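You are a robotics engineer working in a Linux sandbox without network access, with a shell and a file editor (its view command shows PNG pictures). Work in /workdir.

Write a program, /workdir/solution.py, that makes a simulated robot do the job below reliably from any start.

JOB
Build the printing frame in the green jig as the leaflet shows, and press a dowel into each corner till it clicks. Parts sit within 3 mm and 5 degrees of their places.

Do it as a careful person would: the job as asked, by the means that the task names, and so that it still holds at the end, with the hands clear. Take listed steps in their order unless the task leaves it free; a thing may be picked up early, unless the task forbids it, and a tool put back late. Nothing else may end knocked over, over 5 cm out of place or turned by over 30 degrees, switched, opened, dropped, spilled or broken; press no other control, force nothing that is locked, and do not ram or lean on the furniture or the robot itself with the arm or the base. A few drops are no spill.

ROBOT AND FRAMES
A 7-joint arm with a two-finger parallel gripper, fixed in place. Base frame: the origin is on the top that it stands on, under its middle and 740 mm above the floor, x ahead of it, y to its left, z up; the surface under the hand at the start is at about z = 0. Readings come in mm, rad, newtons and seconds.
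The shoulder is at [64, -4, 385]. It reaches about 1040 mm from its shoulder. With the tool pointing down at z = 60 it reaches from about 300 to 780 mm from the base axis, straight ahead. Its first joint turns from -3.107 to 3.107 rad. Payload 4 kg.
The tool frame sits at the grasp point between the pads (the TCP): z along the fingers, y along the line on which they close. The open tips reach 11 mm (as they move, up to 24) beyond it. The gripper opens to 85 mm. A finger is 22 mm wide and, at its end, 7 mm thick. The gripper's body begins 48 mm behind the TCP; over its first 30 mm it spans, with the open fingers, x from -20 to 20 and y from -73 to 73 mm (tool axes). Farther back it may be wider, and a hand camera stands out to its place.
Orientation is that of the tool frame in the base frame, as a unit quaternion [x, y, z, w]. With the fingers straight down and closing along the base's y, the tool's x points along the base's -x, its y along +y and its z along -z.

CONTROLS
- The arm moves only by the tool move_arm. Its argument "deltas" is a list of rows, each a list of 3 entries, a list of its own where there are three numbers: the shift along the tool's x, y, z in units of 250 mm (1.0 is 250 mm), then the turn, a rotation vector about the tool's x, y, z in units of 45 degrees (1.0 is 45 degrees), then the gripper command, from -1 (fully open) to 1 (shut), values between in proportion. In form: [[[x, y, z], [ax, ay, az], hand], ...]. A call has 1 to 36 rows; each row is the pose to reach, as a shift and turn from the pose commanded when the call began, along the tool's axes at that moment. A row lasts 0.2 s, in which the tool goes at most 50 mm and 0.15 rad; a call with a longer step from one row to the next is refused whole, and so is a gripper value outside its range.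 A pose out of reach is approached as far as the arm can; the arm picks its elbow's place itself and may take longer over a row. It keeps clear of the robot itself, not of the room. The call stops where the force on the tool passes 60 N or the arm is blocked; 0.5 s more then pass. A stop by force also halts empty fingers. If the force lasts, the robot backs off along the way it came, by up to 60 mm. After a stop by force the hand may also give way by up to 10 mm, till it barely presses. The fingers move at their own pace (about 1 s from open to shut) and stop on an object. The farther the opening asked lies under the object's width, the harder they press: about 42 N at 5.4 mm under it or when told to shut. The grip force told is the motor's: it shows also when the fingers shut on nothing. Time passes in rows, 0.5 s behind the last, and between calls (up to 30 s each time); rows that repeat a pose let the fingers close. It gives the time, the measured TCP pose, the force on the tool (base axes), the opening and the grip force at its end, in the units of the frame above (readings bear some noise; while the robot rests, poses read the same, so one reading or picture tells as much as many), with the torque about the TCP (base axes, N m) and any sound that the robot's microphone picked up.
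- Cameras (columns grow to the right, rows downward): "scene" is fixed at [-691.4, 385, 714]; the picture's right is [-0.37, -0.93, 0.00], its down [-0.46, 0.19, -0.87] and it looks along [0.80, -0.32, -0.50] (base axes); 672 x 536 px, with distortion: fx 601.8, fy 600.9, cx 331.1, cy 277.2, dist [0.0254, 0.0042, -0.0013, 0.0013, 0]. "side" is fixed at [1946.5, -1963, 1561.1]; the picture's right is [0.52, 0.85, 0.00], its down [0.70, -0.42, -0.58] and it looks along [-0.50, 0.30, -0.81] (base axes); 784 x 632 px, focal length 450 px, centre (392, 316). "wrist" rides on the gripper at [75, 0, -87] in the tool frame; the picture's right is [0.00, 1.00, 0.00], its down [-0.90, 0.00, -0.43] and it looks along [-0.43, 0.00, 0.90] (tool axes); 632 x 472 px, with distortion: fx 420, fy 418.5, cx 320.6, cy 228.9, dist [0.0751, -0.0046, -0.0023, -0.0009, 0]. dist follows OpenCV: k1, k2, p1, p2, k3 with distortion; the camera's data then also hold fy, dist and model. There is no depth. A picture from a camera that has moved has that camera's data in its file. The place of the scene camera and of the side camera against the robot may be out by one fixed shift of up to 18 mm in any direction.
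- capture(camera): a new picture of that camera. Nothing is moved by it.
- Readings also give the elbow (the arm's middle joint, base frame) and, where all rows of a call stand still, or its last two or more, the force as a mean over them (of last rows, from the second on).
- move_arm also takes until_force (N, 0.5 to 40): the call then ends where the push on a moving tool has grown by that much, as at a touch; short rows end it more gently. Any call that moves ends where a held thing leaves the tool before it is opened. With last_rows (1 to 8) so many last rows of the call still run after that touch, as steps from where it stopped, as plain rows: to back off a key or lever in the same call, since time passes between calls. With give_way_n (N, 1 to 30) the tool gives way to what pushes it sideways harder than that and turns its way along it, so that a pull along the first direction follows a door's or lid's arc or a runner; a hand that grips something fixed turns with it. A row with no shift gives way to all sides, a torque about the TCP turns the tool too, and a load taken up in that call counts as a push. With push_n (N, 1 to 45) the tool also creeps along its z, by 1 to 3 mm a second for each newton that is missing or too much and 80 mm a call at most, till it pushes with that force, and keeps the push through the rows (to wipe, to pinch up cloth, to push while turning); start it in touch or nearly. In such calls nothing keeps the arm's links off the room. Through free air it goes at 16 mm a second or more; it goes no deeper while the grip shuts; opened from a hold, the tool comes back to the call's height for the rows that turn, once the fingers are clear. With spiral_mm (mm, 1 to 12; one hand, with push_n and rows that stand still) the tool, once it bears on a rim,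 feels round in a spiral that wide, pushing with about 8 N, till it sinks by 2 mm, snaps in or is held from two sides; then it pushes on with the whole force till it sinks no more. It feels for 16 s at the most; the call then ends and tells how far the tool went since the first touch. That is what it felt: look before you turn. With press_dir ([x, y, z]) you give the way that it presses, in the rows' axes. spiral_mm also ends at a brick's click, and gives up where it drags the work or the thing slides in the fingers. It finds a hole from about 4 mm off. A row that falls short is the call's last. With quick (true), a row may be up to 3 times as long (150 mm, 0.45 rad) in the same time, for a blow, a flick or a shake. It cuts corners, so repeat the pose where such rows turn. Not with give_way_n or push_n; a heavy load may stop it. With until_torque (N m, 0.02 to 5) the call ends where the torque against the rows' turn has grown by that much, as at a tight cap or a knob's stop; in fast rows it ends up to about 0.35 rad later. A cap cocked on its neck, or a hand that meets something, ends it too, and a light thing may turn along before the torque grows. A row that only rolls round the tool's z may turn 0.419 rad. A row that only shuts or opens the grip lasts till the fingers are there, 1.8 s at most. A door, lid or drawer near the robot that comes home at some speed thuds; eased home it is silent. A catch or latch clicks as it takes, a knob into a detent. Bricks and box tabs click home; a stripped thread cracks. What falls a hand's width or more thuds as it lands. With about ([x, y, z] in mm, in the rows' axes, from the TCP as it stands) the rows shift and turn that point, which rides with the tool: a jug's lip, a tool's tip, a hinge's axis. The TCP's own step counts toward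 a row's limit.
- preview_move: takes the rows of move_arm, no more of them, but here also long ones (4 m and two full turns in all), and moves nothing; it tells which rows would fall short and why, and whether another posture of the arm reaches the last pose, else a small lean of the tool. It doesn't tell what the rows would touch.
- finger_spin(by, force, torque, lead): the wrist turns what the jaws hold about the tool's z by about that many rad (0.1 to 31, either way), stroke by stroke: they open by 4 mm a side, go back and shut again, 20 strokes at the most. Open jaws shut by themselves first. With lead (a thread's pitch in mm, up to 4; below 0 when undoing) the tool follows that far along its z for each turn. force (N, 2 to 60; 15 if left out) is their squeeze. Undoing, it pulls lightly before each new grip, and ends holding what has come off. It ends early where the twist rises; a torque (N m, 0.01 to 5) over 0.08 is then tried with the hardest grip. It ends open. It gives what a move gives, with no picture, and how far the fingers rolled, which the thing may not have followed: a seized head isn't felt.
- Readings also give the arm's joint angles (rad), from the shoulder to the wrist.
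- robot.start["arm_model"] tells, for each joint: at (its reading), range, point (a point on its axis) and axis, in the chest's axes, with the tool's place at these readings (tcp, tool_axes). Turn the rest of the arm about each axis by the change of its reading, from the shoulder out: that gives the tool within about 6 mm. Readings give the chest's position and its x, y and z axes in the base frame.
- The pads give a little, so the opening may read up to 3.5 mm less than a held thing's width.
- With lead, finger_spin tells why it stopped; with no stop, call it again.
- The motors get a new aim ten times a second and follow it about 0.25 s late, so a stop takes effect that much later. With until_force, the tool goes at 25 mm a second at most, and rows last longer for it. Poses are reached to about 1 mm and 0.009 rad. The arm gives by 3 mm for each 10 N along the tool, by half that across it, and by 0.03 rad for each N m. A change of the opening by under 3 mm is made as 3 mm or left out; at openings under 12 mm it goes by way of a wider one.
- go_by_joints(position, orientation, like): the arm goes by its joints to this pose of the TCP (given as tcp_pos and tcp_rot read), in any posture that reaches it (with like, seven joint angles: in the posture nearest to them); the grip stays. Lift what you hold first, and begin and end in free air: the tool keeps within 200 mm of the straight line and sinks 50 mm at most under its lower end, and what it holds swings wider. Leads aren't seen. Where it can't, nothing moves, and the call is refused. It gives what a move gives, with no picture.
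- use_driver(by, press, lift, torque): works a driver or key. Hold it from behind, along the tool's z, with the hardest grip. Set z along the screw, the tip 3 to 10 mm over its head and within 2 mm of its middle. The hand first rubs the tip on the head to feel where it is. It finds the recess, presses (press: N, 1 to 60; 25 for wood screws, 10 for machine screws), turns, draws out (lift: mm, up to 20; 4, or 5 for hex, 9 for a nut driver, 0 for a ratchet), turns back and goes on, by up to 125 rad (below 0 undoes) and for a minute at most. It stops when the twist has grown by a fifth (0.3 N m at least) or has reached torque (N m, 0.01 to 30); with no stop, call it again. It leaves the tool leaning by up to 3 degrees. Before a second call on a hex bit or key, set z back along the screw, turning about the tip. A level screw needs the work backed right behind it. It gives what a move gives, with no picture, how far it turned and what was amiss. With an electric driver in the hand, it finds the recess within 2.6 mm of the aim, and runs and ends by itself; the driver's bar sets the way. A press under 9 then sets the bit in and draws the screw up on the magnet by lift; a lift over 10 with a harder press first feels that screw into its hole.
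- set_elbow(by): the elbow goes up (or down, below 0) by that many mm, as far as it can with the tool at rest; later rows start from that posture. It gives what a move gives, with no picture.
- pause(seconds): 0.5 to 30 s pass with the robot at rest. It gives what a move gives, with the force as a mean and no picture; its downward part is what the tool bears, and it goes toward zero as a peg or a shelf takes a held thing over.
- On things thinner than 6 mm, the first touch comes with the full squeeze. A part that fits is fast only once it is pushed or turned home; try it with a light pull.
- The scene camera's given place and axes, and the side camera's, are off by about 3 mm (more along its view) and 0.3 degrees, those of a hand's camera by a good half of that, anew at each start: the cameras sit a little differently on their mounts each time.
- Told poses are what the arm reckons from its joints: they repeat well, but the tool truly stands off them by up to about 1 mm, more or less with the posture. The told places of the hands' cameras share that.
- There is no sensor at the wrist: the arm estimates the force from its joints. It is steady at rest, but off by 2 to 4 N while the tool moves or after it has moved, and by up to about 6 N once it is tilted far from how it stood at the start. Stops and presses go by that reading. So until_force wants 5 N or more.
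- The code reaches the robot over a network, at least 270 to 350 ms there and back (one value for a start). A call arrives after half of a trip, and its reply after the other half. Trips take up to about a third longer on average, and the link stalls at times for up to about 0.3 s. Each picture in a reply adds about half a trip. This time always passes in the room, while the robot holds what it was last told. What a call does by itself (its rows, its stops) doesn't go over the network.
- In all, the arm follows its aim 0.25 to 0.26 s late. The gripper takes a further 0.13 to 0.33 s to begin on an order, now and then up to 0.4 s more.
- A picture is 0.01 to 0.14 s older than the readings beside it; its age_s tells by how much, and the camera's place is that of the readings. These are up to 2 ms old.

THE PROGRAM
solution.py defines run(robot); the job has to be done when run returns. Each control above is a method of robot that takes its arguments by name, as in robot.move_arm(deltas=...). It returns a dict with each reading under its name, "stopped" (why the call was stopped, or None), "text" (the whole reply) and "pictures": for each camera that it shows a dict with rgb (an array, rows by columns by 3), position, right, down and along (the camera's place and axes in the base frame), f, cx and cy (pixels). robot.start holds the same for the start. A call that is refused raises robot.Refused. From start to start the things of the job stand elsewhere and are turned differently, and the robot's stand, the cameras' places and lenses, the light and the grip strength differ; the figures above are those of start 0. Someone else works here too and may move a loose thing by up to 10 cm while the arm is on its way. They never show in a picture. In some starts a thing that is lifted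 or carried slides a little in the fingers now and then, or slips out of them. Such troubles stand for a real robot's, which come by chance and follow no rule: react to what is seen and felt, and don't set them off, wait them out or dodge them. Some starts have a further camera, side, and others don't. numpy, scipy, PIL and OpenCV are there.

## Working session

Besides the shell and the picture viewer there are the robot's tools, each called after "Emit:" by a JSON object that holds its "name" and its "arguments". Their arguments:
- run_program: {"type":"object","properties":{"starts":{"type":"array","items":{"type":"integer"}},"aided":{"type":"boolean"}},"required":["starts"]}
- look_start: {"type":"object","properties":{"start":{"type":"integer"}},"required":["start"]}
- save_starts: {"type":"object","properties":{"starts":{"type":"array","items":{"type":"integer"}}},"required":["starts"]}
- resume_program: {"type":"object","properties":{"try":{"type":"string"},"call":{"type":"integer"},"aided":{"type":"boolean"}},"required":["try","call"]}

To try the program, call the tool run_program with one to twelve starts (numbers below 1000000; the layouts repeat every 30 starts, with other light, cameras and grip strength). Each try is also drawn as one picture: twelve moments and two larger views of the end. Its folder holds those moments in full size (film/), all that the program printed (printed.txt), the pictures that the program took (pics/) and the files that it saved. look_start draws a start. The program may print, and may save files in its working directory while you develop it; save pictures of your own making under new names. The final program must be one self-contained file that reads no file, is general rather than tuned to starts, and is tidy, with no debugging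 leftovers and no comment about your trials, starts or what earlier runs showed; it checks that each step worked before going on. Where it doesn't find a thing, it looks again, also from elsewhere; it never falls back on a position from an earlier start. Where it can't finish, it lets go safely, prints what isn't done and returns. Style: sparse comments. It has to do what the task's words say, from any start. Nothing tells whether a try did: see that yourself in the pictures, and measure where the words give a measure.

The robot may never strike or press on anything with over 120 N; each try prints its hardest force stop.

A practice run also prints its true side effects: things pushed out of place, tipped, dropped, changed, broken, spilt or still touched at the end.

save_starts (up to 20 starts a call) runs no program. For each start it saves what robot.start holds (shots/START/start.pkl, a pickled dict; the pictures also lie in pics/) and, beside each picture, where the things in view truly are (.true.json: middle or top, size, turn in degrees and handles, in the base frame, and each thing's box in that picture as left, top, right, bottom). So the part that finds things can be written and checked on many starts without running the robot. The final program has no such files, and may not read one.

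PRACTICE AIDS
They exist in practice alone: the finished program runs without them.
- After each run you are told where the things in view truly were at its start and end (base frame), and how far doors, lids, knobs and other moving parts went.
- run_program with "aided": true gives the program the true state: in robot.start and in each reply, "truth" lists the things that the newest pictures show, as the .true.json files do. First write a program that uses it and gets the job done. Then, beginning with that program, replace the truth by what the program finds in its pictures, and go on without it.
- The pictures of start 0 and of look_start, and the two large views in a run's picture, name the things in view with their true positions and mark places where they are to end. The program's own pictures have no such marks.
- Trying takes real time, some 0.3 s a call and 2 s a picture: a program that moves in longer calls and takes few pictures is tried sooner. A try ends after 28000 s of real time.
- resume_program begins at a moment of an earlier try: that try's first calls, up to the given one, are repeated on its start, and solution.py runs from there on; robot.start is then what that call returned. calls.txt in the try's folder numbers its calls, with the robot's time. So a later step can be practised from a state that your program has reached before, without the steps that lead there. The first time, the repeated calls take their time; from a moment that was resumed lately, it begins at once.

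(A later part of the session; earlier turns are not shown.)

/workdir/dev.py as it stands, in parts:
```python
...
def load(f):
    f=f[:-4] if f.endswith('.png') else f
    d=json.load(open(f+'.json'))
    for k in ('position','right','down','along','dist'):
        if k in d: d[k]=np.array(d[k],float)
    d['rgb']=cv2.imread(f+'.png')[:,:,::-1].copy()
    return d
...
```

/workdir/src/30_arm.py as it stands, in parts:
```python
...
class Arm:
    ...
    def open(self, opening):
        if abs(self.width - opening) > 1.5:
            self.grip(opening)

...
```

```bash
cd /workdir && cat src/75_bars.py src/80_dowels.py; cat lib.py solution.py L.sh dev.py
```

```text
# ---------------------------------------------------------------- bars

BAR_RELEASE = 39.0


def bar_grips(shape):
    """Grips across the bar. Those toward the camera's end show the hole and the jig's stops in one picture."""
    offsets = {56: 0, 64: 0.3, 45: 0.8, 15: 2.5, -25: 3} if shape is LONG else {28: 0, 42: 0.3, 15: 1, -10: 2.5, -35: 3}
    grips = []
    for offset, depth, pitch, roll, opening, flip in grid(list(offsets), [15, 11], [0, -12, 12, -24, 24, -35, 35],
                                                          [0, -8, 8, -16, 16, -24, 24], [46, 37], [0, np.pi]):
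        cost = offsets[offset] + (depth < 15) * 0.6 + abs(pitch) / 25 + abs(roll) / 3.5 + (opening < 40) * 1.2
        at = shift(offset, 0, BAR_HEIGHT / 2 - depth)
        if roll == 0 or opening > 40:
            held = Held(shape, at @ fingertips(pitch * DEG, BAR_WIDTH), BAR_WIDTH)
            grips.append(Grip(cost, turn(z=flip) @ at @ fingertips(pitch * DEG, BAR_WIDTH, roll * DEG), opening, held))
    return grips


def misfit(shape, A, B):
    """How far the ends of a bar at B lie from those at A: along, across and above it."""
    ends = np.array([(-0.5, 0, 0), (0.5, 0, 0)]) * shape.length
    D = inv(A) @ B
    return np.abs(apply(D @ turn(z=np.pi * (D[0, 0] < 0)), ends) - ends).max(0)


def fit_held_bar(held, view, wood):
    """Fits the bar where it was in the fingers and, if that is poor, also where it may have slid to."""
    def fit(T, reaches):
        return Fit(held.shape, view.tool @ T, [view], (3, 0.7, 1.5, 1, 1.5, 0.7), reaches=reaches, alike=wood)

    fits = [fit(held.T, (1.8, 1.2, 0.8, 0.8))]
    for along, pitch in sorted(grid(np.arange(-18, 19, 6), np.arange(-18, 19, 6)), key=norm):
        if max(f.share for f in fits) > 0.92:
            break
        slid = shift(z=15) @ turn(y=pitch * DEG) @ shift(z=-15) @ held.T @ shift(along)
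        fits.append(fit(slid, (4.5, 3, 1.8, 1.2, 0.8)))
    doubts = [0] + [0.05 + 0.008 * misfit(held.shape, view.tool @ held.T, f.T)[0] for f in fits[1:]]
    best = fits[np.argmax([f.share - doubt for f, doubt in zip(fits, doubts)])]
    return best if best is fits[0] else fit(inv(view.tool) @ best.T, (2.5, 1.8, 1.2, 0.8))


class Bars(Hands):
    """Lays the bars."""

    def bar_goal(self, slot):
        """Where a bar belongs in the jig; a short one also follows the holes of the long ones."""
        if slot.shape is LONG:
            return shift(y=0.25 * np.sign(slot.at[1])) @ slot.T
        holes = [apply(self.laid[bar].T, (np.sign(slot.at[0]) * LONG.hole_at, 0, 0)) for bar in slots_for(LONG)]
        x, y, _ = np.mean(holes, 0)
        return blend(slot.T, flat(x, y, slot.at[2], np.arctan2(*(holes[1] - holes[0])[1::-1])), 0.6)

    def bar_goals(self, slot):
        return [self.jig.T @ self.bar_goal(slot) @ turn(z=twin) for twin in (0, np.pi)]

    def take_bar(self, bar, slot):
        for _ in range(3):
            choice = self.choose(bar, bar_grips(bar.shape), lambda held: self.bar_goals(slot), BAR_RELEASE)
            if not choice:
                raise Trouble("no grip reaches the " + bar.shape.name)
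            _, grip, leg = choice
            self.arm.open(grip.opening)
            self.enter([leg])
            views = bar.views[-1:] + [self.snap()]
            fit = Fit(bar.shape, bar.T, views, (3, 3, 2, 2, 1, 1.5), self.screens() + self.boxes(but=[bar]))
            log("hover fit", fit.last_share, fit.T[:3, 3], misfit(bar.shape, bar.T, fit.T), fit.spread)
            if fit.last_share < 0.6:
                raise Trouble("the " + bar.shape.name + " has been moved")
            change, bar.T, bar.views = fit.T @ inv(bar.T), fit.T, views
            if norm(apply(change, leg.T[:3, 3]) - leg.T[:3, 3]) < 3:
                break
        self.arm.path([change @ T for T in leg.way_in[:-2]])
        if self.arm.touch(change @ leg.T, 10):
            raise Trouble("the fingers met something beside the " + bar.shape.name)
        self.close_on(bar, grip)
        self.arm.path([change @ T for T in leg.way_out[1:]], 15)
        self.gauge_bar(self.snap())

    def gauge_bar(self, view):
        """Measures how the bar sits in the fingers."""
        self.check_hold()
        held = self.arm.held
        best = fit_held_bar(held, view, [box for slot in self.laid for box in self.in_jig(slot).boxes])
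        log("gauge", best.share, best.count, misfit(held.shape, view.tool @ held.T, best.T), (inv(held.T) @ inv(view.tool) @ best.T)[:3, 3],
            np.degrees(rotvec(inv(held.T) @ inv(view.tool) @ best.T)), best.spread)
        if best.share > 0.55:
            held.T = inv(view.tool) @ best.T
        return view.tool @ held.T

    def line_up(self, slot, height):
        """Brings the held bar over its place by sight; False where the jig is not where it was."""
        for _ in range(2):
            view = self.snap()
            bar = self.gauge_bar(view)
            jig = self.refit_jig(view, (1.5, 1.5, 0.6, 0.1, 0.1, 0.15))
            log("jig in hand view", jig.share, jig.count, (inv(self.jig.T) @ jig.T)[:3, 3], np.degrees(rotvec(inv(self.jig.T) @ jig.T)), jig.spread)
            if jig.share < 0.45:
                return False
            goal = raised(jig.T @ self.bar_goal(slot), height)
            goal = goal @ turn(z=np.pi * (goal[:3, 0] @ bar[:3, 0] < 0))
            off = misfit(slot.shape, goal, bar)
            log("line up", off)
            if off[:2].max() < 0.6 and off[2] < 1.5:
                break
            self.arm.path([goal @ inv(bar) @ self.arm.aim], 10)
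        return True

    def seat_bar(self, slot, goal):
        for radius in (0, 1.2, 2.0):
            if radius:
                self.arm.wiggle(radius, 1.5)
            self.arm.touch(goal, 7, 3)
            off = misfit(slot.shape, self.jig.T @ slot.T, self.gauge_bar(self.snap()))
            log("set down", radius, off)
            if off[2] < 4.5:
                return True
        return False

    def put_bar(self, slot):
        for _ in range(4):
            legs = self.legs_for(self.arm.held, self.bar_goals(slot), BAR_RELEASE)
            if not legs:
                raise Trouble("the " + slot.shape.name + " cannot be laid in this grip")
            leg, planned = self.enter(legs), self.arm.held.T
            self.gauge_bar(self.snap())
            if misfit(slot.shape, planned, self.arm.held.T).max() > 4:
                continue
            self.arm.path(leg.way_in[1:-1], 15)
            if not self.line_up(slot, 17):
                self.arm.path(leg.way_in[-2::-1])
                self.inspect()
                continue
            if self.seat_bar(slot, raised(self.arm.aim, -18)):
                self.release(BAR_RELEASE)
                self.arm.path(leg.way_out[1:])
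                return
            self.arm.path(leg.way_in[-2::-1], 15)
        raise Trouble("the " + slot.shape.name + " did not go into its place")

    def check_bar(self, slot):
        view = self.inspect([slot])
        fit = Fit(slot.shape, self.jig.T @ slot.T, [view], (1.5, 1.5, 0.5, 0.3, 0.1, 0.6), self.screens() + self.boxes(), (4, 2.5, 1.5, 1))
        off = misfit(slot.shape, self.jig.T @ slot.T, fit.T)
        log("check", fit.share, off, (inv(self.jig.T) @ fit.T)[:3, 3])
        if fit.share > 0.7 and off.max() < 2:
            self.laid[slot] = Part(slot.shape, inv(self.jig.T) @ fit.T)
        return slot in self.laid


# ---------------------------------------------------------------- dowels

DOWEL_WIDTH, DOWEL_RELEASE = 2 * DOWEL_RADIUS, 22.0
LENGTHWISE = turn(y=-np.pi / 2)


def setting_grips(dowel):
    """Grips that leave one end free for the hole; in the fingers, the dowel's z points away from that end."""
    grips = []
    if stands(dowel.T):
        for yaw, pitch, opening in grid(turns(360, 22.5), np.array([0, -15, 15, -30, 30, -45, 45]) * DEG, [26, 19]):
            tool = shift(z=3 - 4 * abs(np.sin(pitch))) @ fingertips(pitch, DOWEL_WIDTH)
            grips.append(Grip(abs(pitch) + (opening < 20), turn(z=yaw) @ tool, opening, Held(DOWEL, tool, DOWEL_WIDTH)))
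        return grips
    for pitch, corner, opening, flip in grid(np.array([45, 50, 40, 35]) * DEG, [-9.5, -11.5], [26, 18], [0, np.pi]):
        tool = shift(corner + 11 * np.cos(pitch), 0, -DOWEL_RADIUS) @ fingertips(pitch, DOWEL_WIDTH)
        cost = 6 * abs(pitch - 45 * DEG) + 0.4 * (corner < -10) + (opening < 20)
        grips.append(Grip(cost, LENGTHWISE @ turn(z=flip) @ tool, opening, Held(DOWEL, inv(LENGTHWISE) @ tool, DOWEL_WIDTH)))
    return grips


def shifting_grips():
    """Grips that only serve to move a lying dowel: by its sides or by its ends."""
    grips = []
    for pitch, offset, tight, ends, flip in grid(np.array([0, -15, 15, -30, 30, 45]) * DEG, [0, -1, 1], [0, 1], [0, 1], [0, np.pi]):
        width = DOWEL_LENGTH if ends else DOWEL_WIDTH
        lowest = min(1, abs(pitch) / 0.6) * 11 * np.cos(pitch) * np.sign(pitch)
        if ends and offset and pitch:
            continue
        tool = turn(z=ends * np.pi / 2) @ shift(lowest + offset * (6 if ends else 11), 0, -DOWEL_RADIUS) @ fingertips(pitch, width)
        cost = 1.5 * abs(pitch) + 0.7 * abs(offset) + tight + ends
        grips.append(Grip(cost, LENGTHWISE @ turn(z=flip) @ tool, width + (7 if tight else 15), Held(DOWEL, LENGTHWISE @ tool, width)))
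    return grips


def free_length(held):
    """How far the dowel stands out beyond the pads."""
    corners = grid([-11, 11], [0], [tip_reach(DOWEL_WIDTH)])
    return apply(inv(held.T), corners)[:, 2].min() + DOWEL_LENGTH / 2


class Dowels(Bars):
    """Sets the dowels and presses them home."""

    def hole(self, slot):
        """The middle of a corner's hole, at the top of the frame."""
        bar = next(bar for bar in slots_for(SHORT) if bar.at[0] == slot.at[0])
        holes = apply(self.in_jig(bar).T, [(s * SHORT.hole_at, 0, 0) for s in (-1, 1)])
        return np.r_[holes[norm(holes - self.in_jig(slot).at).argmin(), :2], FRAME_TOP]

    def hole_goals(self, slot, held):
        depth = min(free_length(held) - 1.5, 10.5)
        return [pose(self.hole(slot) + (DOWEL_LENGTH / 2 - depth) * UP) @ turn(z=yaw) for yaw in turns(360, 22.5)]

    def take_dowel(self, dowel, choose):
        for _ in range(3):
            choice = choose()
            if not choice:
                return False
            _, grip, leg = choice
            self.arm.open(max(grip.opening, 45))
            self.enter([leg])
            views = dowel.views[-1:] + [self.snap()]
            fit = fit_dowel(dowel.T, views, self.screens(), self.boxes(but=[dowel]), 3)
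            log("hover fit", fit.share, fit.last_share, fit.T[:3, 3], fit.T[:3, 3] - dowel.at, fit.T[:3, 2], dowel.T[:3, 2])
            if fit.last_share < 0.55:
                raise Trouble("the dowel has been moved")
            change, dowel.T, dowel.views = fit.T @ inv(dowel.T), fit.T, views
            if norm(apply(change, leg.T[:3, 3]) - leg.T[:3, 3]) < 2.5 and norm(rotvec(change)) < 5 * DEG:
                break
        self.arm.open(grip.opening)
        goal = change @ leg.T
        self.arm.path([change @ T for T in leg.way_in[:-2]])
        growth = (tip_reach(grip.held.width) - tip_reach(grip.opening)) * -goal[2, 2]
        touched = self.arm.touch(raised(goal, 4), 8)
        touched = touched or (not stands(dowel.T) and self.arm.touch(raised(goal, -3 - growth), 6, 1.5))
        log("touch at", touched, self.arm.T[:3, 3] - goal[:3, 3], growth)
        if self.arm.T[2, 3] + growth - goal[2, 3] > 2.8 and touched:
            raise Trouble("the fingers met something beside the dowel")
        if not touched or growth > 0.8:
            self.arm.line(raised(self.arm.aim, growth) if touched else goal, 3)
        self.close_on(dowel, grip)
        self.snap()
        self.arm.path([change @ T for T in leg.way_out[1:]], 12)
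        self.gauge_dowel()
        return True

    def gauge_dowel(self):
        self.check_hold()
        view, held = self.snap(), self.arm.held
        fit = Fit(DOWEL, view.tool @ held.T, [view], (0.7, 0.5, 1.5, 1, 2, 0.01), (), (2.5, 1.5, 1, 0.8))
        D = inv(view.tool @ held.T) @ fit.T
        log("gauge dowel", fit.share, fit.count, D[:3, 3], np.degrees(rotvec(D)), fit.spread)

    def set_dowel(self, slot):
        held = self.arm.held
        legs = self.legs_for(held, self.hole_goals(slot, held), DOWEL_RELEASE)
        if not legs:
            raise Trouble("the dowel cannot be set in this grip")
        leg = self.enter(legs)
        self.gauge_dowel()
        self.arm.path(leg.way_in[1:-1], 15)
        self.gauge_dowel()
        self.arm.touch(leg.T, 6, 2)
        log("left", self.arm.T[:3, 3] - leg.T[:3, 3])
        if self.arm.T[2, 3] - leg.T[2, 3] > 4:
            self.arm.rows([self.arm.aim] * 3, push_n=10, spiral_mm=5, press_dir=(-self.arm.aim[2, :3]).tolist())
            log("spiral", self.arm.reply["text"], self.arm.T[:3, 3] - leg.T[:3, 3])
        self.gauge_dowel()
        self.release(DOWEL_RELEASE)
        self.snap()
        self.arm.path([pose(self.arm.aim[:3, 3] - leg.T[:3, 3]) @ T for T in leg.way_out[1:]], 12)

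    def press_dowel(self, slot):
        top = self.hole(slot) + (DECK + DOWEL_LENGTH - FRAME_TOP) * UP
        boxes, legs = self.boxes(), []
        for tilt in np.array([0, 8, 16, 24, 30]) * DEG:
            for yaw, side in grid(turns(360, 30), [-1, 1] if tilt else [0]):
                T = pose(top) @ turn(z=yaw) @ DOWNWARD @ turn(y=side * tilt) @ shift(z=-tip_reach(0))
                leg = self.leg(T, (0, None), (0, None), boxes, 70)
                if leg:
                    leg.cost += 5 * tilt
                    legs.append(leg)
            if min((leg.cost.min() for leg in legs), default=9) < 5 * tilt + 1.5:
                break
        if not legs:
            raise Trouble("the dowel cannot be reached from above")
        self.arm.open(0)
        leg = self.enter(legs)
        self.snap()
        self.arm.path(leg.way_in[1:-3] + [raised(leg.T, 30)])
        self.arm.touch(raised(leg.T, -2), 6, 3)
        log("first touch", self.arm.T[:3, 3] - leg.T[:3, 3])
        for force in (15, 25, 35, 45):
            self.arm.rows([self.arm.aim] * 5, push_n=force, press_dir=(-self.arm.aim[2, :3]).tolist())
            log("pressed", force, self.arm.T[:3, 3] - leg.T[:3, 3], self.arm.reply["text"])
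            if self.arm.T[2, 3] - leg.T[2, 3] < 1:
                break
        self.arm.path([raised(leg.T, 30)] + leg.way_out[-1:])
        self.snap()
        self.laid[slot] = slot
import glob,time,json,os
for _f in sorted(glob.glob('/workdir/src/*.py')):
    exec(compile(open(_f).read(),_f,'exec'))
np.set_printoptions(precision=2,suppress=True,linewidth=200)
LOGF=None; VIEWS=[]
def log(*a):
    a=['%.2f'%x if isinstance(x,(float,np.floating)) else x for x in a]
    print(*a,flush=True,file=LOGF)
def note_view(v):
    VIEWS.append(dict(opening=float(v.opening),mount=v.camera.mount.tolist(),error=v.camera.error.tolist(),tool=v.tool.tolist()))
    json.dump(VIEWS,open('views.json','w')); log('VIEW',len(VIEWS),v.tool[:3,3],'axis',v.tool[:3,2],'w',v.opening)
def extras(r):
    return {k:v for k,v in r.items() if k not in ('stopped','text','clock','tcp_pos','tcp_rot','wrist_force','moment','width','grasp_force','joint angles','elbow','chest position','chest axes','truth','pictures','mean force',"joints allow a turn about the tool's z of")} or ''

import pickle,types
class Counted:
    def __init__(s,robot,base=0): s._r=robot; s.calls=base; s.start=robot.start; s.Refused=robot.Refused
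    def __getattr__(s,k):
        f=getattr(s._r,k)
        def g(**kw):
            s.calls+=1; return f(**kw)
        return g
SHAPES={'long bar':LONG,'short bar':SHORT,'dowel':DOWEL}
def save_state(b,name):
    a=b.arm; pp=lambda p:(p.shape.name,p.T)
    pickle.dump(dict(start=b.robot.start,calls=b.robot.calls,error=b.camera.error,greys=b.camera.greys,leaflet=b.leaflet.T,room=[(x.T,x.half,x.radius) for x in b.planner.room],
      jig=b.jig.T,rack=b.rack and b.rack.T,laid=[(SLOTS.index(k),v.T) for k,v in b.laid.items()],loose=[pp(p) for p in b.loose],aim=a.aim,opening=a.opening,reply=a.reply,
      held=a.held and (pp(a.held),a.held.width)),open('state_%s.pkl'%name,'wb'))
    log('STATE',name,'call',b.robot.calls)
def load_state(cls,robot,f):
    d=pickle.load(open(f,'rb')); r=Counted(robot,d['calls']); r.start=d['start']; b=cls(r); a=b.arm
    b.camera.error=d['error']; b.camera.greys=d['greys']; b.leaflet=Part(LEAFLET,d['leaflet']); b.planner.room=[Box(*x) for x in d['room']]
    b.jig=Part(JIG,d['jig']); b.rack=None if d['rack'] is None else Part(RACK,d['rack']); b.laid={SLOTS[k]:Part(SLOTS[k].shape,T) for k,T in d['laid']}
    b.loose=[Part(SHAPES[n],T) for n,T in d['loose']]; a.note(d['reply']); a.aim=d['aim']; a.opening=d['opening']
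    if d['held']: a.held=Held(SHAPES[d['held'][0][0]],inv(d['held'][0][1]),d['held'][1])
    return b
exec(open('/workdir/lib.py').read())
def run(robot):
    global LOGF
    LOGF=open('log.txt','w')
    b=Dowels(Counted(robot)); t=time.time(); b.take_stock(b.survey()); log('survey time',time.time()-t)
    for slot in SLOTS[:4]:
        log('=====',slot.shape.name,slot.at)
        bar=min((p for p in b.loose if p.shape is slot.shape),key=lambda p:norm(p.at-b.jig.at))
        b.take_bar(bar,slot); b.put_bar(slot)
        if not b.check_bar(slot): print('not seated'); return
    save_state(b,'bars')
    b.scan(around(b.rack.at,150))
    for slot in SLOTS[4:]:
        log('=====',slot.shape.name,slot.at)
        for d in [p for p in b.loose if p.shape is DOWEL]:
            if b.take_dowel(d,lambda:b.choose(d,setting_grips(d),lambda held:b.hole_goals(slot,held),DOWEL_RELEASE)): break
        else:
            print('no dowel'); return
        b.set_dowel(slot); b.press_dowel(slot)
    b.inspect()
    print('done',time.time()-t)
#!/bin/bash
# usage: L.sh run start [tail]
grep -v -E "sift|VIEW" runs/$(printf %03d $1)_start$2/log.txt | sed -e "s/{'stopped in row.*//" -e 's/stopped in row/row/' -e 's/the force on the tool changed.*/TOUCH/' -e 's/np.float64//g' -e 's/array//g' -e 's/  */ /g' | cut -c1-190 | tail -n ${3:-40}
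import json,cv2,numpy as np,pickle
def load(f):
    f=f[:-4] if f.endswith('.png') else f
    d=json.load(open(f+'.json'))
    for k in ('position','right','down','along','dist'):
        if k in d: d[k]=np.array(d[k],float)
    d['rgb']=cv2.imread(f+'.png')[:,:,::-1].copy()
    return d
def K(d): return np.array([[d['f'],0,d['cx']],[0,d.get('fy',d['f']),d['cy']],[0,0,1]])
def Rm(d): return np.array([d['right'],d['down'],d['along']])
def proj(d,P):
    P=np.asarray(P,float).reshape(-1,3); c=(P-d['position'])@Rm(d).T
    return cv2.projectPoints(c,np.zeros(3),np.zeros(3),K(d),d.get('dist',np.zeros(5)))[0].reshape(-1,2)
def ray(d,uv):
    n=cv2.undistortPoints(np.array(uv,float).reshape(-1,1,2),K(d),d.get('dist',np.zeros(5))).reshape(-1,2)
    return np.c_[n,np.ones(len(n))]@Rm(d)
def onz(d,uv,z):
    r=ray(d,uv); return d['position']+r*((z-d['position'][2])/r[:,2])[:,None]
def tri(obs):
    A=np.zeros((3,3));b=np.zeros(3)
    for d,uv in obs:
        r=ray(d,uv)[0]; r/=np.linalg.norm(r); M=np.eye(3)-np.outer(r,r); A+=M; b+=M@d['position']
    p=np.linalg.solve(A,b); return p,[np.round(proj(d,p)[0]-uv,1) for d,uv in obs]
def ortho(d,c,yaw,half,z,s):
    u=np.array([np.cos(yaw),np.sin(yaw),0]);v=np.array([-np.sin(yaw),np.cos(yaw),0])
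    X,Y=np.meshgrid(np.arange(-half[0],half[0],1/s),-np.arange(-half[1],half[1],1/s))
    P=np.array([c[0],c[1],z])+X[...,None]*u+Y[...,None]*v
    q=proj(d,P).reshape(X.shape+(2,)).astype(np.float32)
    return cv2.remap(d['rgb'],q[...,0],q[...,1],cv2.INTER_CUBIC)
import glob,os
def run_views(R,L,only=None,calibrated=False):
    info=json.load(open(R+'/views.json')); cam=L['Camera'](np.array(info[0]['mount']))
    F=sorted(glob.glob(R+'/pics/*wrist.png'),key=lambda f:int(os.path.basename(f).split('_')[0])); info=[dict(opening=85)]+info
    V=[]
    for i,(f,d) in enumerate(zip(F,info)):
        if i<6 or only is None or i in only:
            v=L['View'](load(f),cam,d['opening']); v.file=f
        else: v=None
        V.append(v)
    for v in V[:6]: v.note_grey()
    if calibrated: cam.error=np.array(info[-1]['error'])
    return cam,V
def truths(R,s):
    th=json.load(open('/workdir/truth.json'))[str(s)]
    if os.path.exists(R+'/truth.json'):
        for t in json.load(open(R+'/truth.json')):
            if not any(t['name']==u['name'] and t['centre']==u['centre'] for u in th): th.append(t)
    return th
def draw(v,fits,L,s=2,crop=None):
    im=cv2.resize(np.clip(v.raw*1.25,0,255).astype(np.uint8)[...,::-1],None,fx=s,fy=s,interpolation=cv2.INTER_CUBIC)
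    im=np.ascontiguousarray(im); cs=cv2.findContours((cv2.resize(v.free,None,fx=s,fy=s)<.5).astype(np.uint8),0,1)[0]; cv2.drawContours(im,cs,-1,(255,255,0),1)
    allp=[]
    for shape,f in fits:
        for m,P,h in zip(f.matches,f.poses,f.hits):
            if m.view is not v: continue
            for i in m.expected:
                p=(v.project(L['apply'](P,shape.edges[i,0]))+.5)*s-.5; allp.append(p)
                cv2.circle(im,tuple(np.round(p*16).astype(int)),16,(255,80,0) if i in h else (0,0,255),-1,cv2.LINE_AA,4)
    if crop and allp:
        c=np.mean(allp,0); im=cv2.getRectSubPix(im,(crop,crop),tuple(map(float,c)))
    return im
def tile(ims,cols,f='v/a.png'):
    ims=list(ims)+[np.zeros_like(ims[0])]*(-len(ims)%cols)
    cv2.imwrite(f,np.vstack([np.hstack(ims[i:i+cols]) for i in range(0,len(ims),cols)]))
def edge_table(shape,items,L,reach=3,sym=(0,0)):
    """items: (view,T); prints how far the found edge lies outside the model edge, mm"""
    G={}
    for v,T in items:
        m=L['Match'](v,shape,T,reach,L['STAND']); r=-m.misses(T)
        e=shape.edges[m.index]; k=((v.project(L['apply'](T,e[:,0]+e[:,3]))-v.project(L['apply'](T,e[:,0])))*m.normal).sum(1)
        for (p,t,f,fl,sg),x in zip(e,r/k):
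            p=p.copy(); fl=fl.copy()
            for i in (0,1):
                if sym[i] and p[i]<0: p[i]*=-1; fl[i]*=-1
            ax=np.abs(fl).argmax()
            hole=tuple(sg)==tuple(L['PALE']) and any(np.hypot(*(p[:2]-h))<6 for h in getattr(shape,'holes_',[]))
            key=('hole',round(p[2]),'%s%s'%('+-'[int(fl[ax]<0)],'xyz'[ax]),0) if hole else ('edge',round(p[2]),'%s%s'%('+-'[int(fl[ax]<0)],'xyz'[ax]),round(p[ax],1))
            G.setdefault(key,[]).append(x)
    for k in sorted(G): print(k,len(G[k]),np.percentile(G[k],[25,50,75]))
```

```bash
cd /workdir && ./L.sh 14 18 75; ls runs/014_start18
```

```text
 . 304.50 [159.7 203.2 87.6] [-0.71 0. -0.71] F [-0.5 0. 2.7] w 10.00 
gauge dowel 0.90 18 [0.25 0.03 1.24] [-0.06 1.16 0. ] [0.35 0.23 0.09 0.88 1.87 0.01]
 . 307.60 [159.8 203.1 70.7] [-0.71 0. -0.71] F [-0.4 -0.1 3.2] w 10.00 
left [ 0.08 -0.41 -0.34]
gauge dowel 0.35 7 [0.02 0.71 1.28] [ 0.58 0.09 -0. ] [0.7 0.3 0.11 0.92 1.94 0.01]
 . 309.50 [159.8 203.1 70.8] [-0.71 0. -0.71] F [-0.4 0. 3.3] w 21.50 
 . 312.40 [160. 203.5 151.5] [-0.7 0. -0.71] F [-1.4 -0.4 1.2] w 21.50 
 . 314.40 [159.6 203.2 151.1] [-0.71 0. -0.71] F [-1.7 -0.3 2. ] w 0.00 
 . 316.10 [152. 202.2 208.5] [-0.55 -0.14 -0.83] F [-0.4 -0.1 0.8] w 0.00 
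 . 317.70 [147.8 208.3 146.1] [-0.35 -0.2 -0.91] F [-1.1 0.8 2.2] w 0.00 
 . 319.40 [148.3 207.7 106. ] [-0.36 -0.2 -0.91] F [-0.1 -0.3 2. ] w 0.00 
 . 322.10 [148.9 208.7 88.9] [-0.35 -0.2 -0.91] F [-0.7 1.3 3.5] w 0.00 row 9: TOUCH
 . 323.40 [149.2 208.8 89. ] [-0.35 -0.2 -0.91] F [-0.7 1.3 3.5] w 0.00 row 2: TOUCH
first touch [ 1. 0.36 12.89]
 . 325.20 [149.1 208.8 88. ] [-0.35 -0.2 -0.91] F [ 0. 2.3 14. ] w 0.00 
pressed 15 [ 0.9 0.36 11.89] clock: 325.2
tcp_pos: [149.1, 208.8, 88.0]
tcp_rot: [0.945, 0.251, -0.201, 0.052]
wrist_force: [0.0, 2.3, 14.0]
mean force: [-0.27, 2.39, 12.32]
moment: [-0.13, 0.12, 0.08]
width: 0.0
grasp_force: 31.0
joint angles: [0.307, 1.079, -0.929, 2.213, -2.257, -0.778, 1.773]
elbow: [413.9, 104.1, 587.8]
joints allow a turn about the tool's z of: [5.585, -1.571]
chest position: [-0.1, 0.1, 384.7]
chest axes: [[1.0, 0.0, 0.0001], [0.0, 1.0, 0.0001], [-0.0001, -0.0001, 1.0]]
 . 327.00 [149.4 209.3 87.5] [-0.36 -0.2 -0.91] F [ 0.2 1.8 26. ] w 0.00 
pressed 25 [ 1.2 0.86 11.39] clock: 327.0
tcp_pos: [149.4, 209.3, 87.5]
tcp_rot: [0.945, 0.252, -0.202, 0.052]
wrist_force: [0.2, 1.8, 26.0]
mean force: [1.08, 1.79, 23.69]
moment: [-0.25, 0.21, 0.1]
width: 0.0
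grasp_force: 30.7
joint angles: [0.309, 1.082, -0.93, 2.21, -2.258, -0.784, 1.777]
elbow: [413.9, 103.8, 587.0]
joints allow a turn about the tool's z of: [5.585, -1.571]
chest position: [-0.1, -0.0, 384.7]
chest axes: [[1.0, 0.0, 0.0001], [0.0, 1.0, 0.0002], [-0.0001, -0.0002, 1.0]]
 . 328.90 [149.6 209.2 87.3] [-0.36 -0.2 -0.91] F [ 2.4 0.9 34.9] w 0.00 
pressed 35 [ 1.4 0.76 11.19] clock: 328.9
tcp_pos: [149.6, 209.2, 87.3]
tcp_rot: [0.945, 0.252, -0.202, 0.053]
wrist_force: [2.4, 0.9, 34.9]
mean force: [2.23, 0.96, 33.61]
moment: [-0.27, 0.22, 0.11]
width: 0.0
grasp_force: 30.9
joint angles: [0.311, 1.084, -0.929, 2.208, -2.258, -0.785, 1.775]
elbow: [414.2, 105.0, 586.0]
joints allow a turn about the tool's z of: [5.585, -1.571]
chest position: [-0.2, -0.0, 384.7]
chest axes: [[1.0, 0.0, 0.0002], [0.0, 1.0, 0.0002], [-0.0002, -0.0002, 1.0]]
 . 330.70 [149.7 209.4 87. ] [-0.36 -0.2 -0.91] F [ 2.5 0.7 43. ] w 0.00 
pressed 45 [ 1.5 0.96 10.89] clock: 330.7
tcp_pos: [149.7, 209.4, 87.0]
tcp_rot: [0.945, 0.252, -0.204, 0.054]
wrist_force: [2.5, 0.7, 43.0]
mean force: [2.56, 0.59, 43.3]
moment: [-0.33, 0.27, 0.12]
width: 0.0
grasp_force: 30.6
joint angles: [0.309, 1.086, -0.93, 2.204, -2.258, -0.787, 1.778]
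elbow: [415.0, 105.0, 585.8]
joints allow a turn about the tool's z of: [5.585, -1.571]
chest position: [-0.2, -0.0, 384.7]
chest axes: [[1.0, 0.0, 0.0002], [0.0, 1.0, 0.0003], [-0.0002, -0.0003, 1.0]]
 . 332.10 [147.4 206.9 131.8] [-0.35 -0.2 -0.91] F [-0.4 1.1 0.4] w 0.00 
===== dowel [-136. 86. 37.]
choose None
choose None
choose None
calls.txt
film
film.png
log.txt
pics
printed.txt
solution.py
state_bars.pkl
views.json
```

```bash
cd /workdir && ./L.sh 14 1 32;  echo; grep -v "^ \." runs/014_start12/log.txt | grep -v "^   \." | cut -c1-170 | tail -40
```

```text
gauge 0.89 61 [0.26 0.61 0.75] [-0.26 -0.51 -0.17] [ 0.67 -0.33 0.06] [0.06 0.16 0.29 0.9 0.22 0.03]
 . 177.40 [ 564.7 -191.9 125.4] [-0.09 0.06 -0.99] F [ 0.1 1.2 -1.9] w 28.10 
 . 180.20 [ 388. -203. 133.2] [-0.01 -0.01 -1. ] F [-0.5 -0.4 -0.8] w 28.10 
gauge 0.97 70 [0.19 0.21 1.21] [ 0.19 -0.02 -0.33] [ 0.12 -0.5 0.11] [0.07 0.15 0.26 0.84 0.21 0.03]
 . 182.50 [ 387.4 -203.4 71.6] [-0.02 0. -1. ] F [ 0.7 -0.1 2.3] w 28.10 
gauge 1.00 65 [0.23 0.05 7.22] [-0.09 0.04 1.92] [0.03 3.04 0. ] [0.05 0.16 0.33 0.85 0.25 0.04]
jig in hand view 0.80 43 [-1.57 0.14 -0.03] [0.05 0.08 0.11] [0.11 0.18 0.28 0.07 0.09 0.07]
line up [0.53 2.14 8.72]
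 . 184.10 [ 385.5 -203.8 70. ] [ 0.03 -0.03 -1. ] F [1. 2. 1.8] w 28.10 
gauge 0.99 61 [0.26 0.37 8.23] [0.06 0.12 1.85] [ 0.16 3.66 -0.15] [0.05 0.16 0.56 0.85 0.41 0.05]
jig in hand view 0.82 40 [-1.48 0.14 0.19] [0.04 0.07 0.08] [0.12 0.18 0.32 0.1 0.09 0.07]
line up [0.7 1.76 7.45]
 . 185.70 [ 385.1 -204.6 69.7] [ 0.09 -0.07 -0.99] F [ 0.1 1.3 -1. ] w 28.10 
 . 188.20 [ 385. -204.7 56.2] [ 0.09 -0.07 -0.99] F [ 1.9 2.9 -1.3] w 28.10 row 7: TOUCH
 . 189.80 [ 385.5 -203.9 55.1] [ 0.1 -0.08 -0.99] F [-1. 1. -1.5] w 28.10 row 2: TOUCH
gauge 0.99 59 [0.2 0.15 5.33] [-0.12 0.1 1.3 ] [ 0.37 2.31 -0.04] [0.06 0.16 0.64 0.82 0.46 0.06]
set down 0 [0.85 1.19 5.74]
 . 195.40 [ 384.9 -204.3 55.6] [ 0.09 -0.08 -0.99] F [-1. 1.3 -0.8] w 28.10 
 . 196.40 [ 384.9 -204.2 55.4] [ 0.09 -0.08 -0.99] F [-3. 2.4 2.2] w 28.10 
gauge 0.99 59 [0.09 0.1 1.31] [-0.08 0.04 0.63] [0.34 0.39 0.03] [0.08 0.16 0.63 0.81 0.45 0.06]
set down 1.20 [0.83 2.94 7.12]
 . 202.20 [ 384.8 -204.8 53.1] [ 0.09 -0.08 -0.99] F [-3.6 1.8 0.6] w 28.10 
 . 203.20 [ 384.7 -205. 53.1] [ 0.09 -0.08 -0.99] F [-2.7 1.2 -0.7] w 28.10 
gauge 1.00 59 [0.18 0.18 2.18] [-0.15 0.02 0.05] [ 0.35 -1.22 0.1 ] [0.1 0.16 0.62 0.82 0.45 0.06]
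set down 2.00 [0.68 3.65 2.84]
 . 205.10 [ 385. -204.3 52.3] [ 0.09 -0.08 -0.99] F [-0.1 1.9 -1.8] w 38.70 
 . 207.30 [ 387.3 -202.9 133.9] [-0.01 -0.01 -1. ] F [ 0.8 0.4 -1.7] w 38.70 
 . 209.10 [ 387.3 -202.9 133.5] [-0.01 -0.01 -1. ] F [ 0.8 0.2 -1.6] w 84.80 
 . 212.20 [391.1 -95. 229.2] [ 0.04 0.07 -1. ] F [ 0.3 2.1 -1.5] w 84.80 
 . 214.90 [386.1 -53.5 324.6] [ 0.25 -0.1 -0.96] F [ 0. 1.5 -0.7] w 84.80 
inspect jig 0.89 [430.13 -72.25 0.16] 60.17
check 0.99 [1.01 2.22 0.68] [-137.36 -1. 33.18]

  sift 300 [619.08 351.97  18.92] 0.47 90 0.61
  sift 300 [553.75 348.97  15.23] 0.47 86 0.67
  sift 300 [611.93 240.8   18.84] 0.40 119 0.56
  sift 200 [614.68 283.51  18.78] 1.00 170 0.00
  sift 200 [614.82 283.48  18.93] 1.00 170 0.89
  sift 200 [676.79 279.63  18.22] 1.00 148 0.00
  sift 200 [676.76 279.64  18.18] 1.00 148 0.89
  sift 300 [619.5  333.41  17.78] 0.86 140 0.61
  sift 200 [548.48 273.8   12.35] 0.73 136 1.00
  sift 200 [549.45 273.79  11.04] 0.71 134 1.00
  sift 300 [617.92 333.4   18.89] 0.66 116 0.61
  sift 300 [680.15 329.42  17.79] 0.66 112 0.61
  sift 200 [551.48 298.    12.78] 0.63 125 1.00
  sift 200 [677.97 295.93  17.82] 0.63 101 0.89
  sift 200 [678.04 295.96  17.62] 0.63 101 0.89
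  sift 200 [550.06 298.19  12.21] 0.61 124 1.00
  sift 300 [620.67 352.25  17.33] 0.56 107 0.61
  sift 200 [615.84 302.05  19.  ] 0.55 109 0.89
  sift 200 [616.39 302.11  18.6 ] 0.55 109 0.89
  sift 300 [613.39 239.23  17.61] 0.49 135 0.56
  sift 300 [681.26 346.93  17.83] 0.48 87 0.61
  sift 300 [619.08 351.97  18.92] 0.47 90 0.61
  sift 300 [553.75 348.97  15.23] 0.47 86 0.67
  sift 300 [611.93 240.8   18.84] 0.40 119 0.56
  sift 34.00 [549.29 184.08  11.  ] 0.90 46 0.00
  sift 34.00 [653.25 157.97   9.07] 0.85 42 0.00
  sift 34.00 [582.71 325.85  11.  ] 0.85 42 0.00
  sift 34.00 [506.44 357.41   5.  ] 0.79 38 0.00
loose long bar [ 16.08 305.86  18.2 ] [94.66 -0.02 -0.04]
loose long bar [ 81.85 311.17  18.6 ] [94.66  0.02 -0.02]
loose long bar [ 87.09 302.57  43.84] [95.01  1.99  6.8 ]
loose short bar [614.68 283.51  18.78] [86.26  0.19 -0.09]
loose short bar [676.79 279.63  18.22] [86.42 -0.32  0.08]
loose dowel [549.29 184.08  11.  ] [ -17.77   89.98 -179.82]
loose dowel [653.25 157.97   9.07] [90.04 75.98 -2.93]
loose dowel [582.71 325.85  11.  ] [-49.71  89.98 179.08]
loose dowel [506.44 357.41   5.  ] [ -93.09   89.98 -179.38]
survey time 47.22
===== long bar [  0.  -86.   32.5]
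choose None
```

```bash
cd /workdir && ls runs/014_start18/pics | tail -12; ./L.sh 14 18 110 | head -36; tail -5 runs/014_start18/calls.txt | cut -c1-200; grep -n STATE runs/014_start18/log.txt; cat mont.py
```

```text
191_wrist.json
191_wrist.png
193_wrist.json
193_wrist.png
195_wrist.json
195_wrist.png
197_wrist.json
197_wrist.png
203_wrist.json
203_wrist.png
213_wrist.json
213_wrist.png
 . 258.90 [275.2 325.2 330. ] [-0. 0.02 -1. ] F [-1.3 0.3 1.3] w 84.80 
inspect jig 0.77 [275.12 289.87 0.3 ] -0.01
check 0.97 [0.13 0.56 0.73] [136.54 0.13 33.14]
STATE bars call 135
 . 262.50 [479.7 263.8 255.2] [ 0.2 0.19 -0.96] F [-0.8 0.5 1.9] w 84.80 
rack fit ((0.9518072289156626), ([511.55, 296. , 0.43]))
loose dowel [488.84 272.86 5. ] [77.43 88.84 0.57]
loose dowel [470.72 213.15 5. ] [91.56 89.99 -0.3 ]
loose dowel [458.32 410.99 5. ] [-101.21 89.97 -179.31]
loose dowel [478.26 166.71 5. ] [81.09 89.97 -0.12]
===== dowel [-136. -86. 37.]
choose None
choose None
choose None
choose ((1.6674507573969073), (0.0), ([-0.75, -0. , 27.6 ]), ([-0.11, -0.7 , -0.71]), 2)
 . 266.60 [479.6 264. 255.5] [ 0.2 0.19 -0.96] F [-0.8 0.2 1.9] w 44.80 
 . 270.40 [683.1 380.5 205.5] [ 0.68 0.35 -0.64] F [-0.7 -1.9 -1.2] w 44.80 
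 . 272.80 [730.5 311.5 174.8] [ 0.77 0.02 -0.64] F [ 0.4 -2. -0.7] w 44.80 
 . 275.20 [726.5 247.5 155.3] [ 0.72 -0.3 -0.63] F [ 0.3 -0.9 -1.4] w 44.80 
 . 278.80 [481.4 185.1 105.2] [-0.1 -0.7 -0.71] F [ 2.2 1. -0.7] w 44.80 
hover fit 0.97 0.99 [478.46 168.09 5. ] [0.19 1.37 0. ] [0.15 0.99 0. ] [0.15 0.99 0. ]
 . 281.00 [481.3 185.5 105.1] [-0.11 -0.7 -0.71] F [ 0.6 0. -1.1] w 26.00 
 . 282.50 [481.4 187. 57. ] [-0.11 -0.7 -0.71] F [ 1.2 1.5 -0.2] w 26.00 
 . 284.50 [480.9 186.5 29.2] [-0.11 -0.7 -0.71] F [1. 0.9 1.1] w 26.00 
 . 286.60 [481.7 186.1 24.4] [-0.11 -0.7 -0.71] F [ 0.9 -0.3 2.3] w 26.00 row 5: TOUCH
 . 287.80 [481.9 186.2 24.4] [-0.11 -0.7 -0.71] F [ 0.3 -0.6 5.4] w 26.00 
touch at False [ 0.59 -0.63 -0.66] 0.31
 . 289.00 [481.9 186.3 25.5] [-0.11 -0.7 -0.71] F [0.3 0.2 0.8] w 26.00 
 . 291.00 [481.9 186.1 25.7] [-0.11 -0.7 -0.71] F [ 0.3 -0.4 1.4] w 10.00 
 . 294.10 [481.4 186.7 105.7] [-0.11 -0.7 -0.71] F [ 0.4 0.8 -0.1] w 10.00 
gauge dowel 0.90 18 [-0.79 -0.05 0.71] [-0.07 1.44 -0. ] [0.35 0.22 0.08 0.87 1.83 0.01]
 . 297.40 [359.2 165. 180.4] [-0.39 -0.53 -0.75] F [1.1 1.1 0.7] w 10.00 
 . 299.60 [245. 183.9 196.1] [-0.61 -0.27 -0.75] F [0.6 0.7 1.2] w 10.00 
 . 302.00 [159.5 203.1 150.8] [-0.7 0.01 -0.71] F [ 0.1 -0.4 2.5] w 10.00 
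gauge dowel 0.90 18 [-0.61 -0. 0.7 ] [0.03 1.17 0. ] [0.35 0.22 0.09 0.87 1.85 0.01]
 . 304.50 [159.7 203.2 87.6] [-0.71 0. -0.71] F [-0.5 0. 2.7] w 10.00 
173 327.0 s move_arm
174 328.9 s move_arm
175 330.7 s move_arm
176 332.1 s move_arm
177 332.5 s capture
354:STATE bars call 135
import sys,cv2,numpy as np,os
def mont(files,out='v/a.png',cols=2,w=900,lab=True):
    ims=[]
    for f in files:
        im=cv2.imread(f) if isinstance(f,str) else f
        h=int(round(im.shape[0]*w/im.shape[1]))
        im=cv2.resize(im,(w,h),interpolation=cv2.INTER_CUBIC if w>im.shape[1] else cv2.INTER_AREA)
        if lab and isinstance(f,str): cv2.putText(im,os.path.basename(f)[:-4],(5,18),0,0.6,(0,255,255),1)
        ims.append(im)
    H=max(i.shape[0] for i in ims)
    ims=[np.vstack([i,np.zeros((H-i.shape[0],w,3),np.uint8)]) for i in ims]
    while len(ims)%cols: ims.append(ims[0]*0)
    cv2.imwrite(out,np.vstack([np.hstack(ims[i:i+cols]) for i in range(0,len(ims),cols)]))
if __name__=='__main__':
    mont(sys.argv[4:],sys.argv[1],int(sys.argv[2]),int(sys.argv[3]))
```

View /workdir/runs/014_start18/film.png

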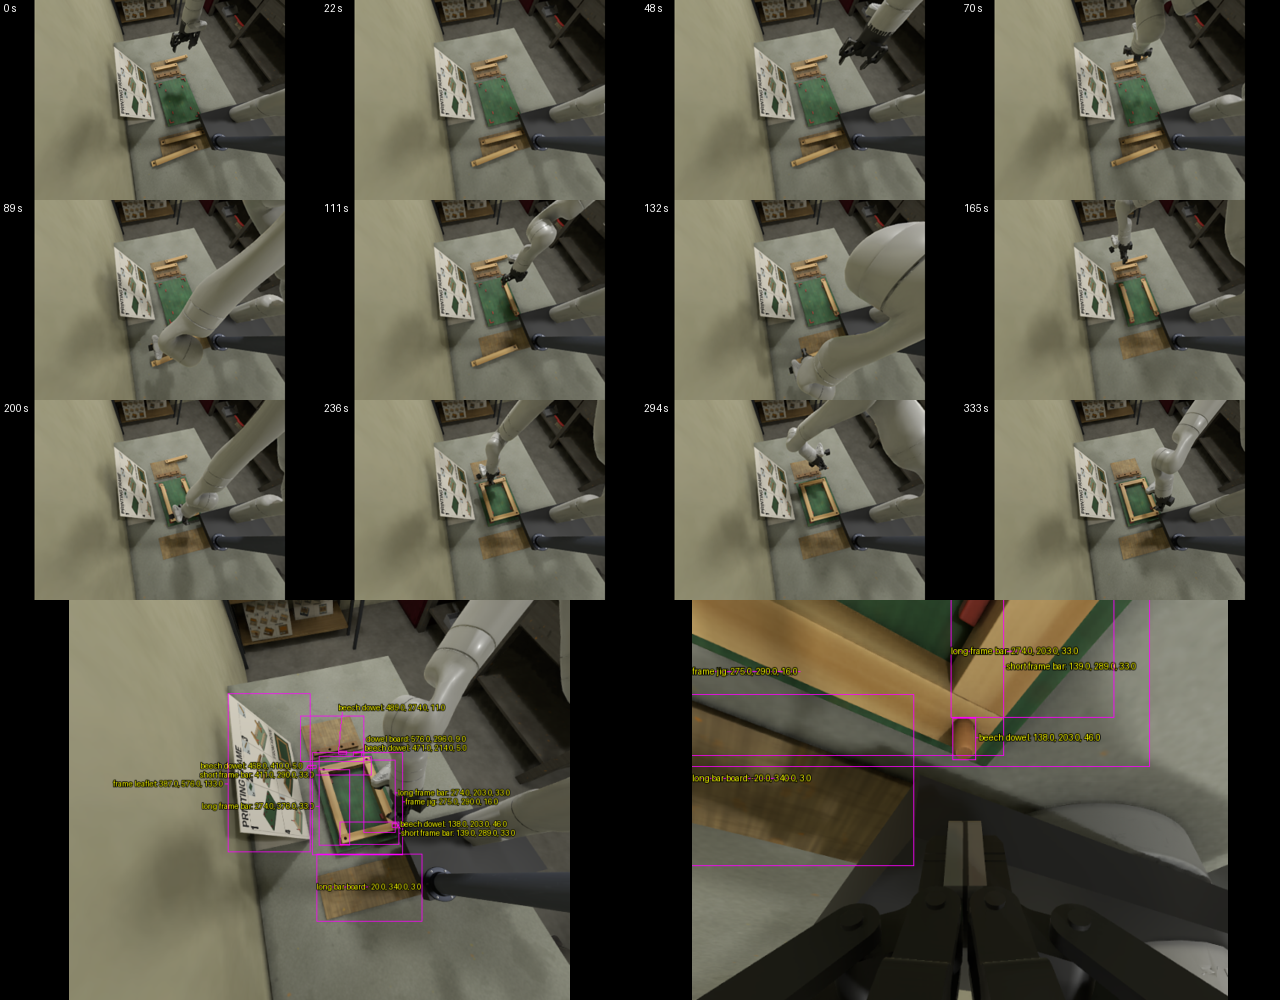

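```bash
cd /workdir && ls; ls start0 start0/pics; python3 -c "
import json
t=json.load(open('truth.json'))
for x in t['0']: print(x)
" | cut -c1-260; grep -il "click" runs/*/log.txt runs/*/printed.txt
```

```text
L.sh
dev.py
exp_common.py
lay.py
lib.py
main_bars.py
mont.py
o1.txt
o2.txt
pics
px.npz
runs
shots
solution.py
src
start0
t1.py
t2.py
t3.py
t4.py
t5.py
t6.py
t7.py
t8.py
truth.json
v
start0:
pics

start0/pics:
000_scene.json
000_scene.png
000_side.json
000_side.png
000_wrist.json
000_wrist.png
{'name': 'frame jig', 'centre': [258.0, 201.0, 16.0], 'size': [350.0, 250.0, 31.0], 'yaw': -88.0, 'tilt': 0, 'foot_top_z': [0.0, 31.0]}
{'name': 'long frame bar', 'centre': [-39.0, 315.0, 18.0], 'size': [300.0, 28.0, 24.0], 'yaw': 91.0, 'tilt': 0, 'foot_top_z': [6.0, 30.0]}
{'name': 'short frame bar', 'centre': [596.0, 247.0, 18.0], 'size': [200.0, 28.0, 24.0], 'yaw': 95.0, 'tilt': 0, 'foot_top_z': [6.0, 30.0]}
{'name': 'long frame bar', 'centre': [27.0, 316.0, 18.0], 'size': [300.0, 28.0, 24.0], 'yaw': 91.0, 'tilt': 0, 'foot_top_z': [6.0, 30.0]}
{'name': 'short frame bar', 'centre': [658.0, 253.0, 18.0], 'size': [200.0, 28.0, 24.0], 'yaw': 95.0, 'tilt': 0, 'foot_top_z': [6.0, 30.0]}
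{'name': 'beech dowel', 'centre': [513.0, 187.0, 11.0], 'size': [10.0, 10.0, 34.0], 'yaw': 178.0, 'tilt': 90, 'foot_top_z': [5.0, 17.0]}
{'name': 'beech dowel', 'centre': [540.0, 345.0, 11.0], 'size': [10.0, 10.0, 34.0], 'yaw': 34.0, 'tilt': 90, 'foot_top_z': [5.0, 17.0]}
{'name': 'beech dowel', 'centre': [559.0, 133.0, 11.0], 'size': [10.0, 10.0, 34.0], 'yaw': 63.0, 'tilt': 90, 'foot_top_z': [5.0, 17.0]}
{'name': 'beech dowel', 'centre': [557.0, 174.0, 11.0], 'size': [10.0, 10.0, 34.0], 'yaw': 1.0, 'tilt': 90, 'foot_top_z': [5.0, 17.0]}
{'name': 'frame leaflet', 'centre': [331.0, 508.0, 133.0], 'size': [420.0, 193.0, 265.0], 'yaw': -2.0, 'tilt': 0, 'foot_top_z': [0.0, 265.0]}
{'name': 'dowel board', 'centre': [595.0, 247.0, 9.0], 'size': [180.0, 230.0, 18.0], 'yaw': 5.0, 'tilt': 0, 'foot_top_z': [0.0, 18.0]}
```

```bash
cd /workdir && python3 mont.py v/a.png 3 632 runs/014_start18/pics/{191,193,195,197,203,213}_wrist.png
```

```text
(no output)
```

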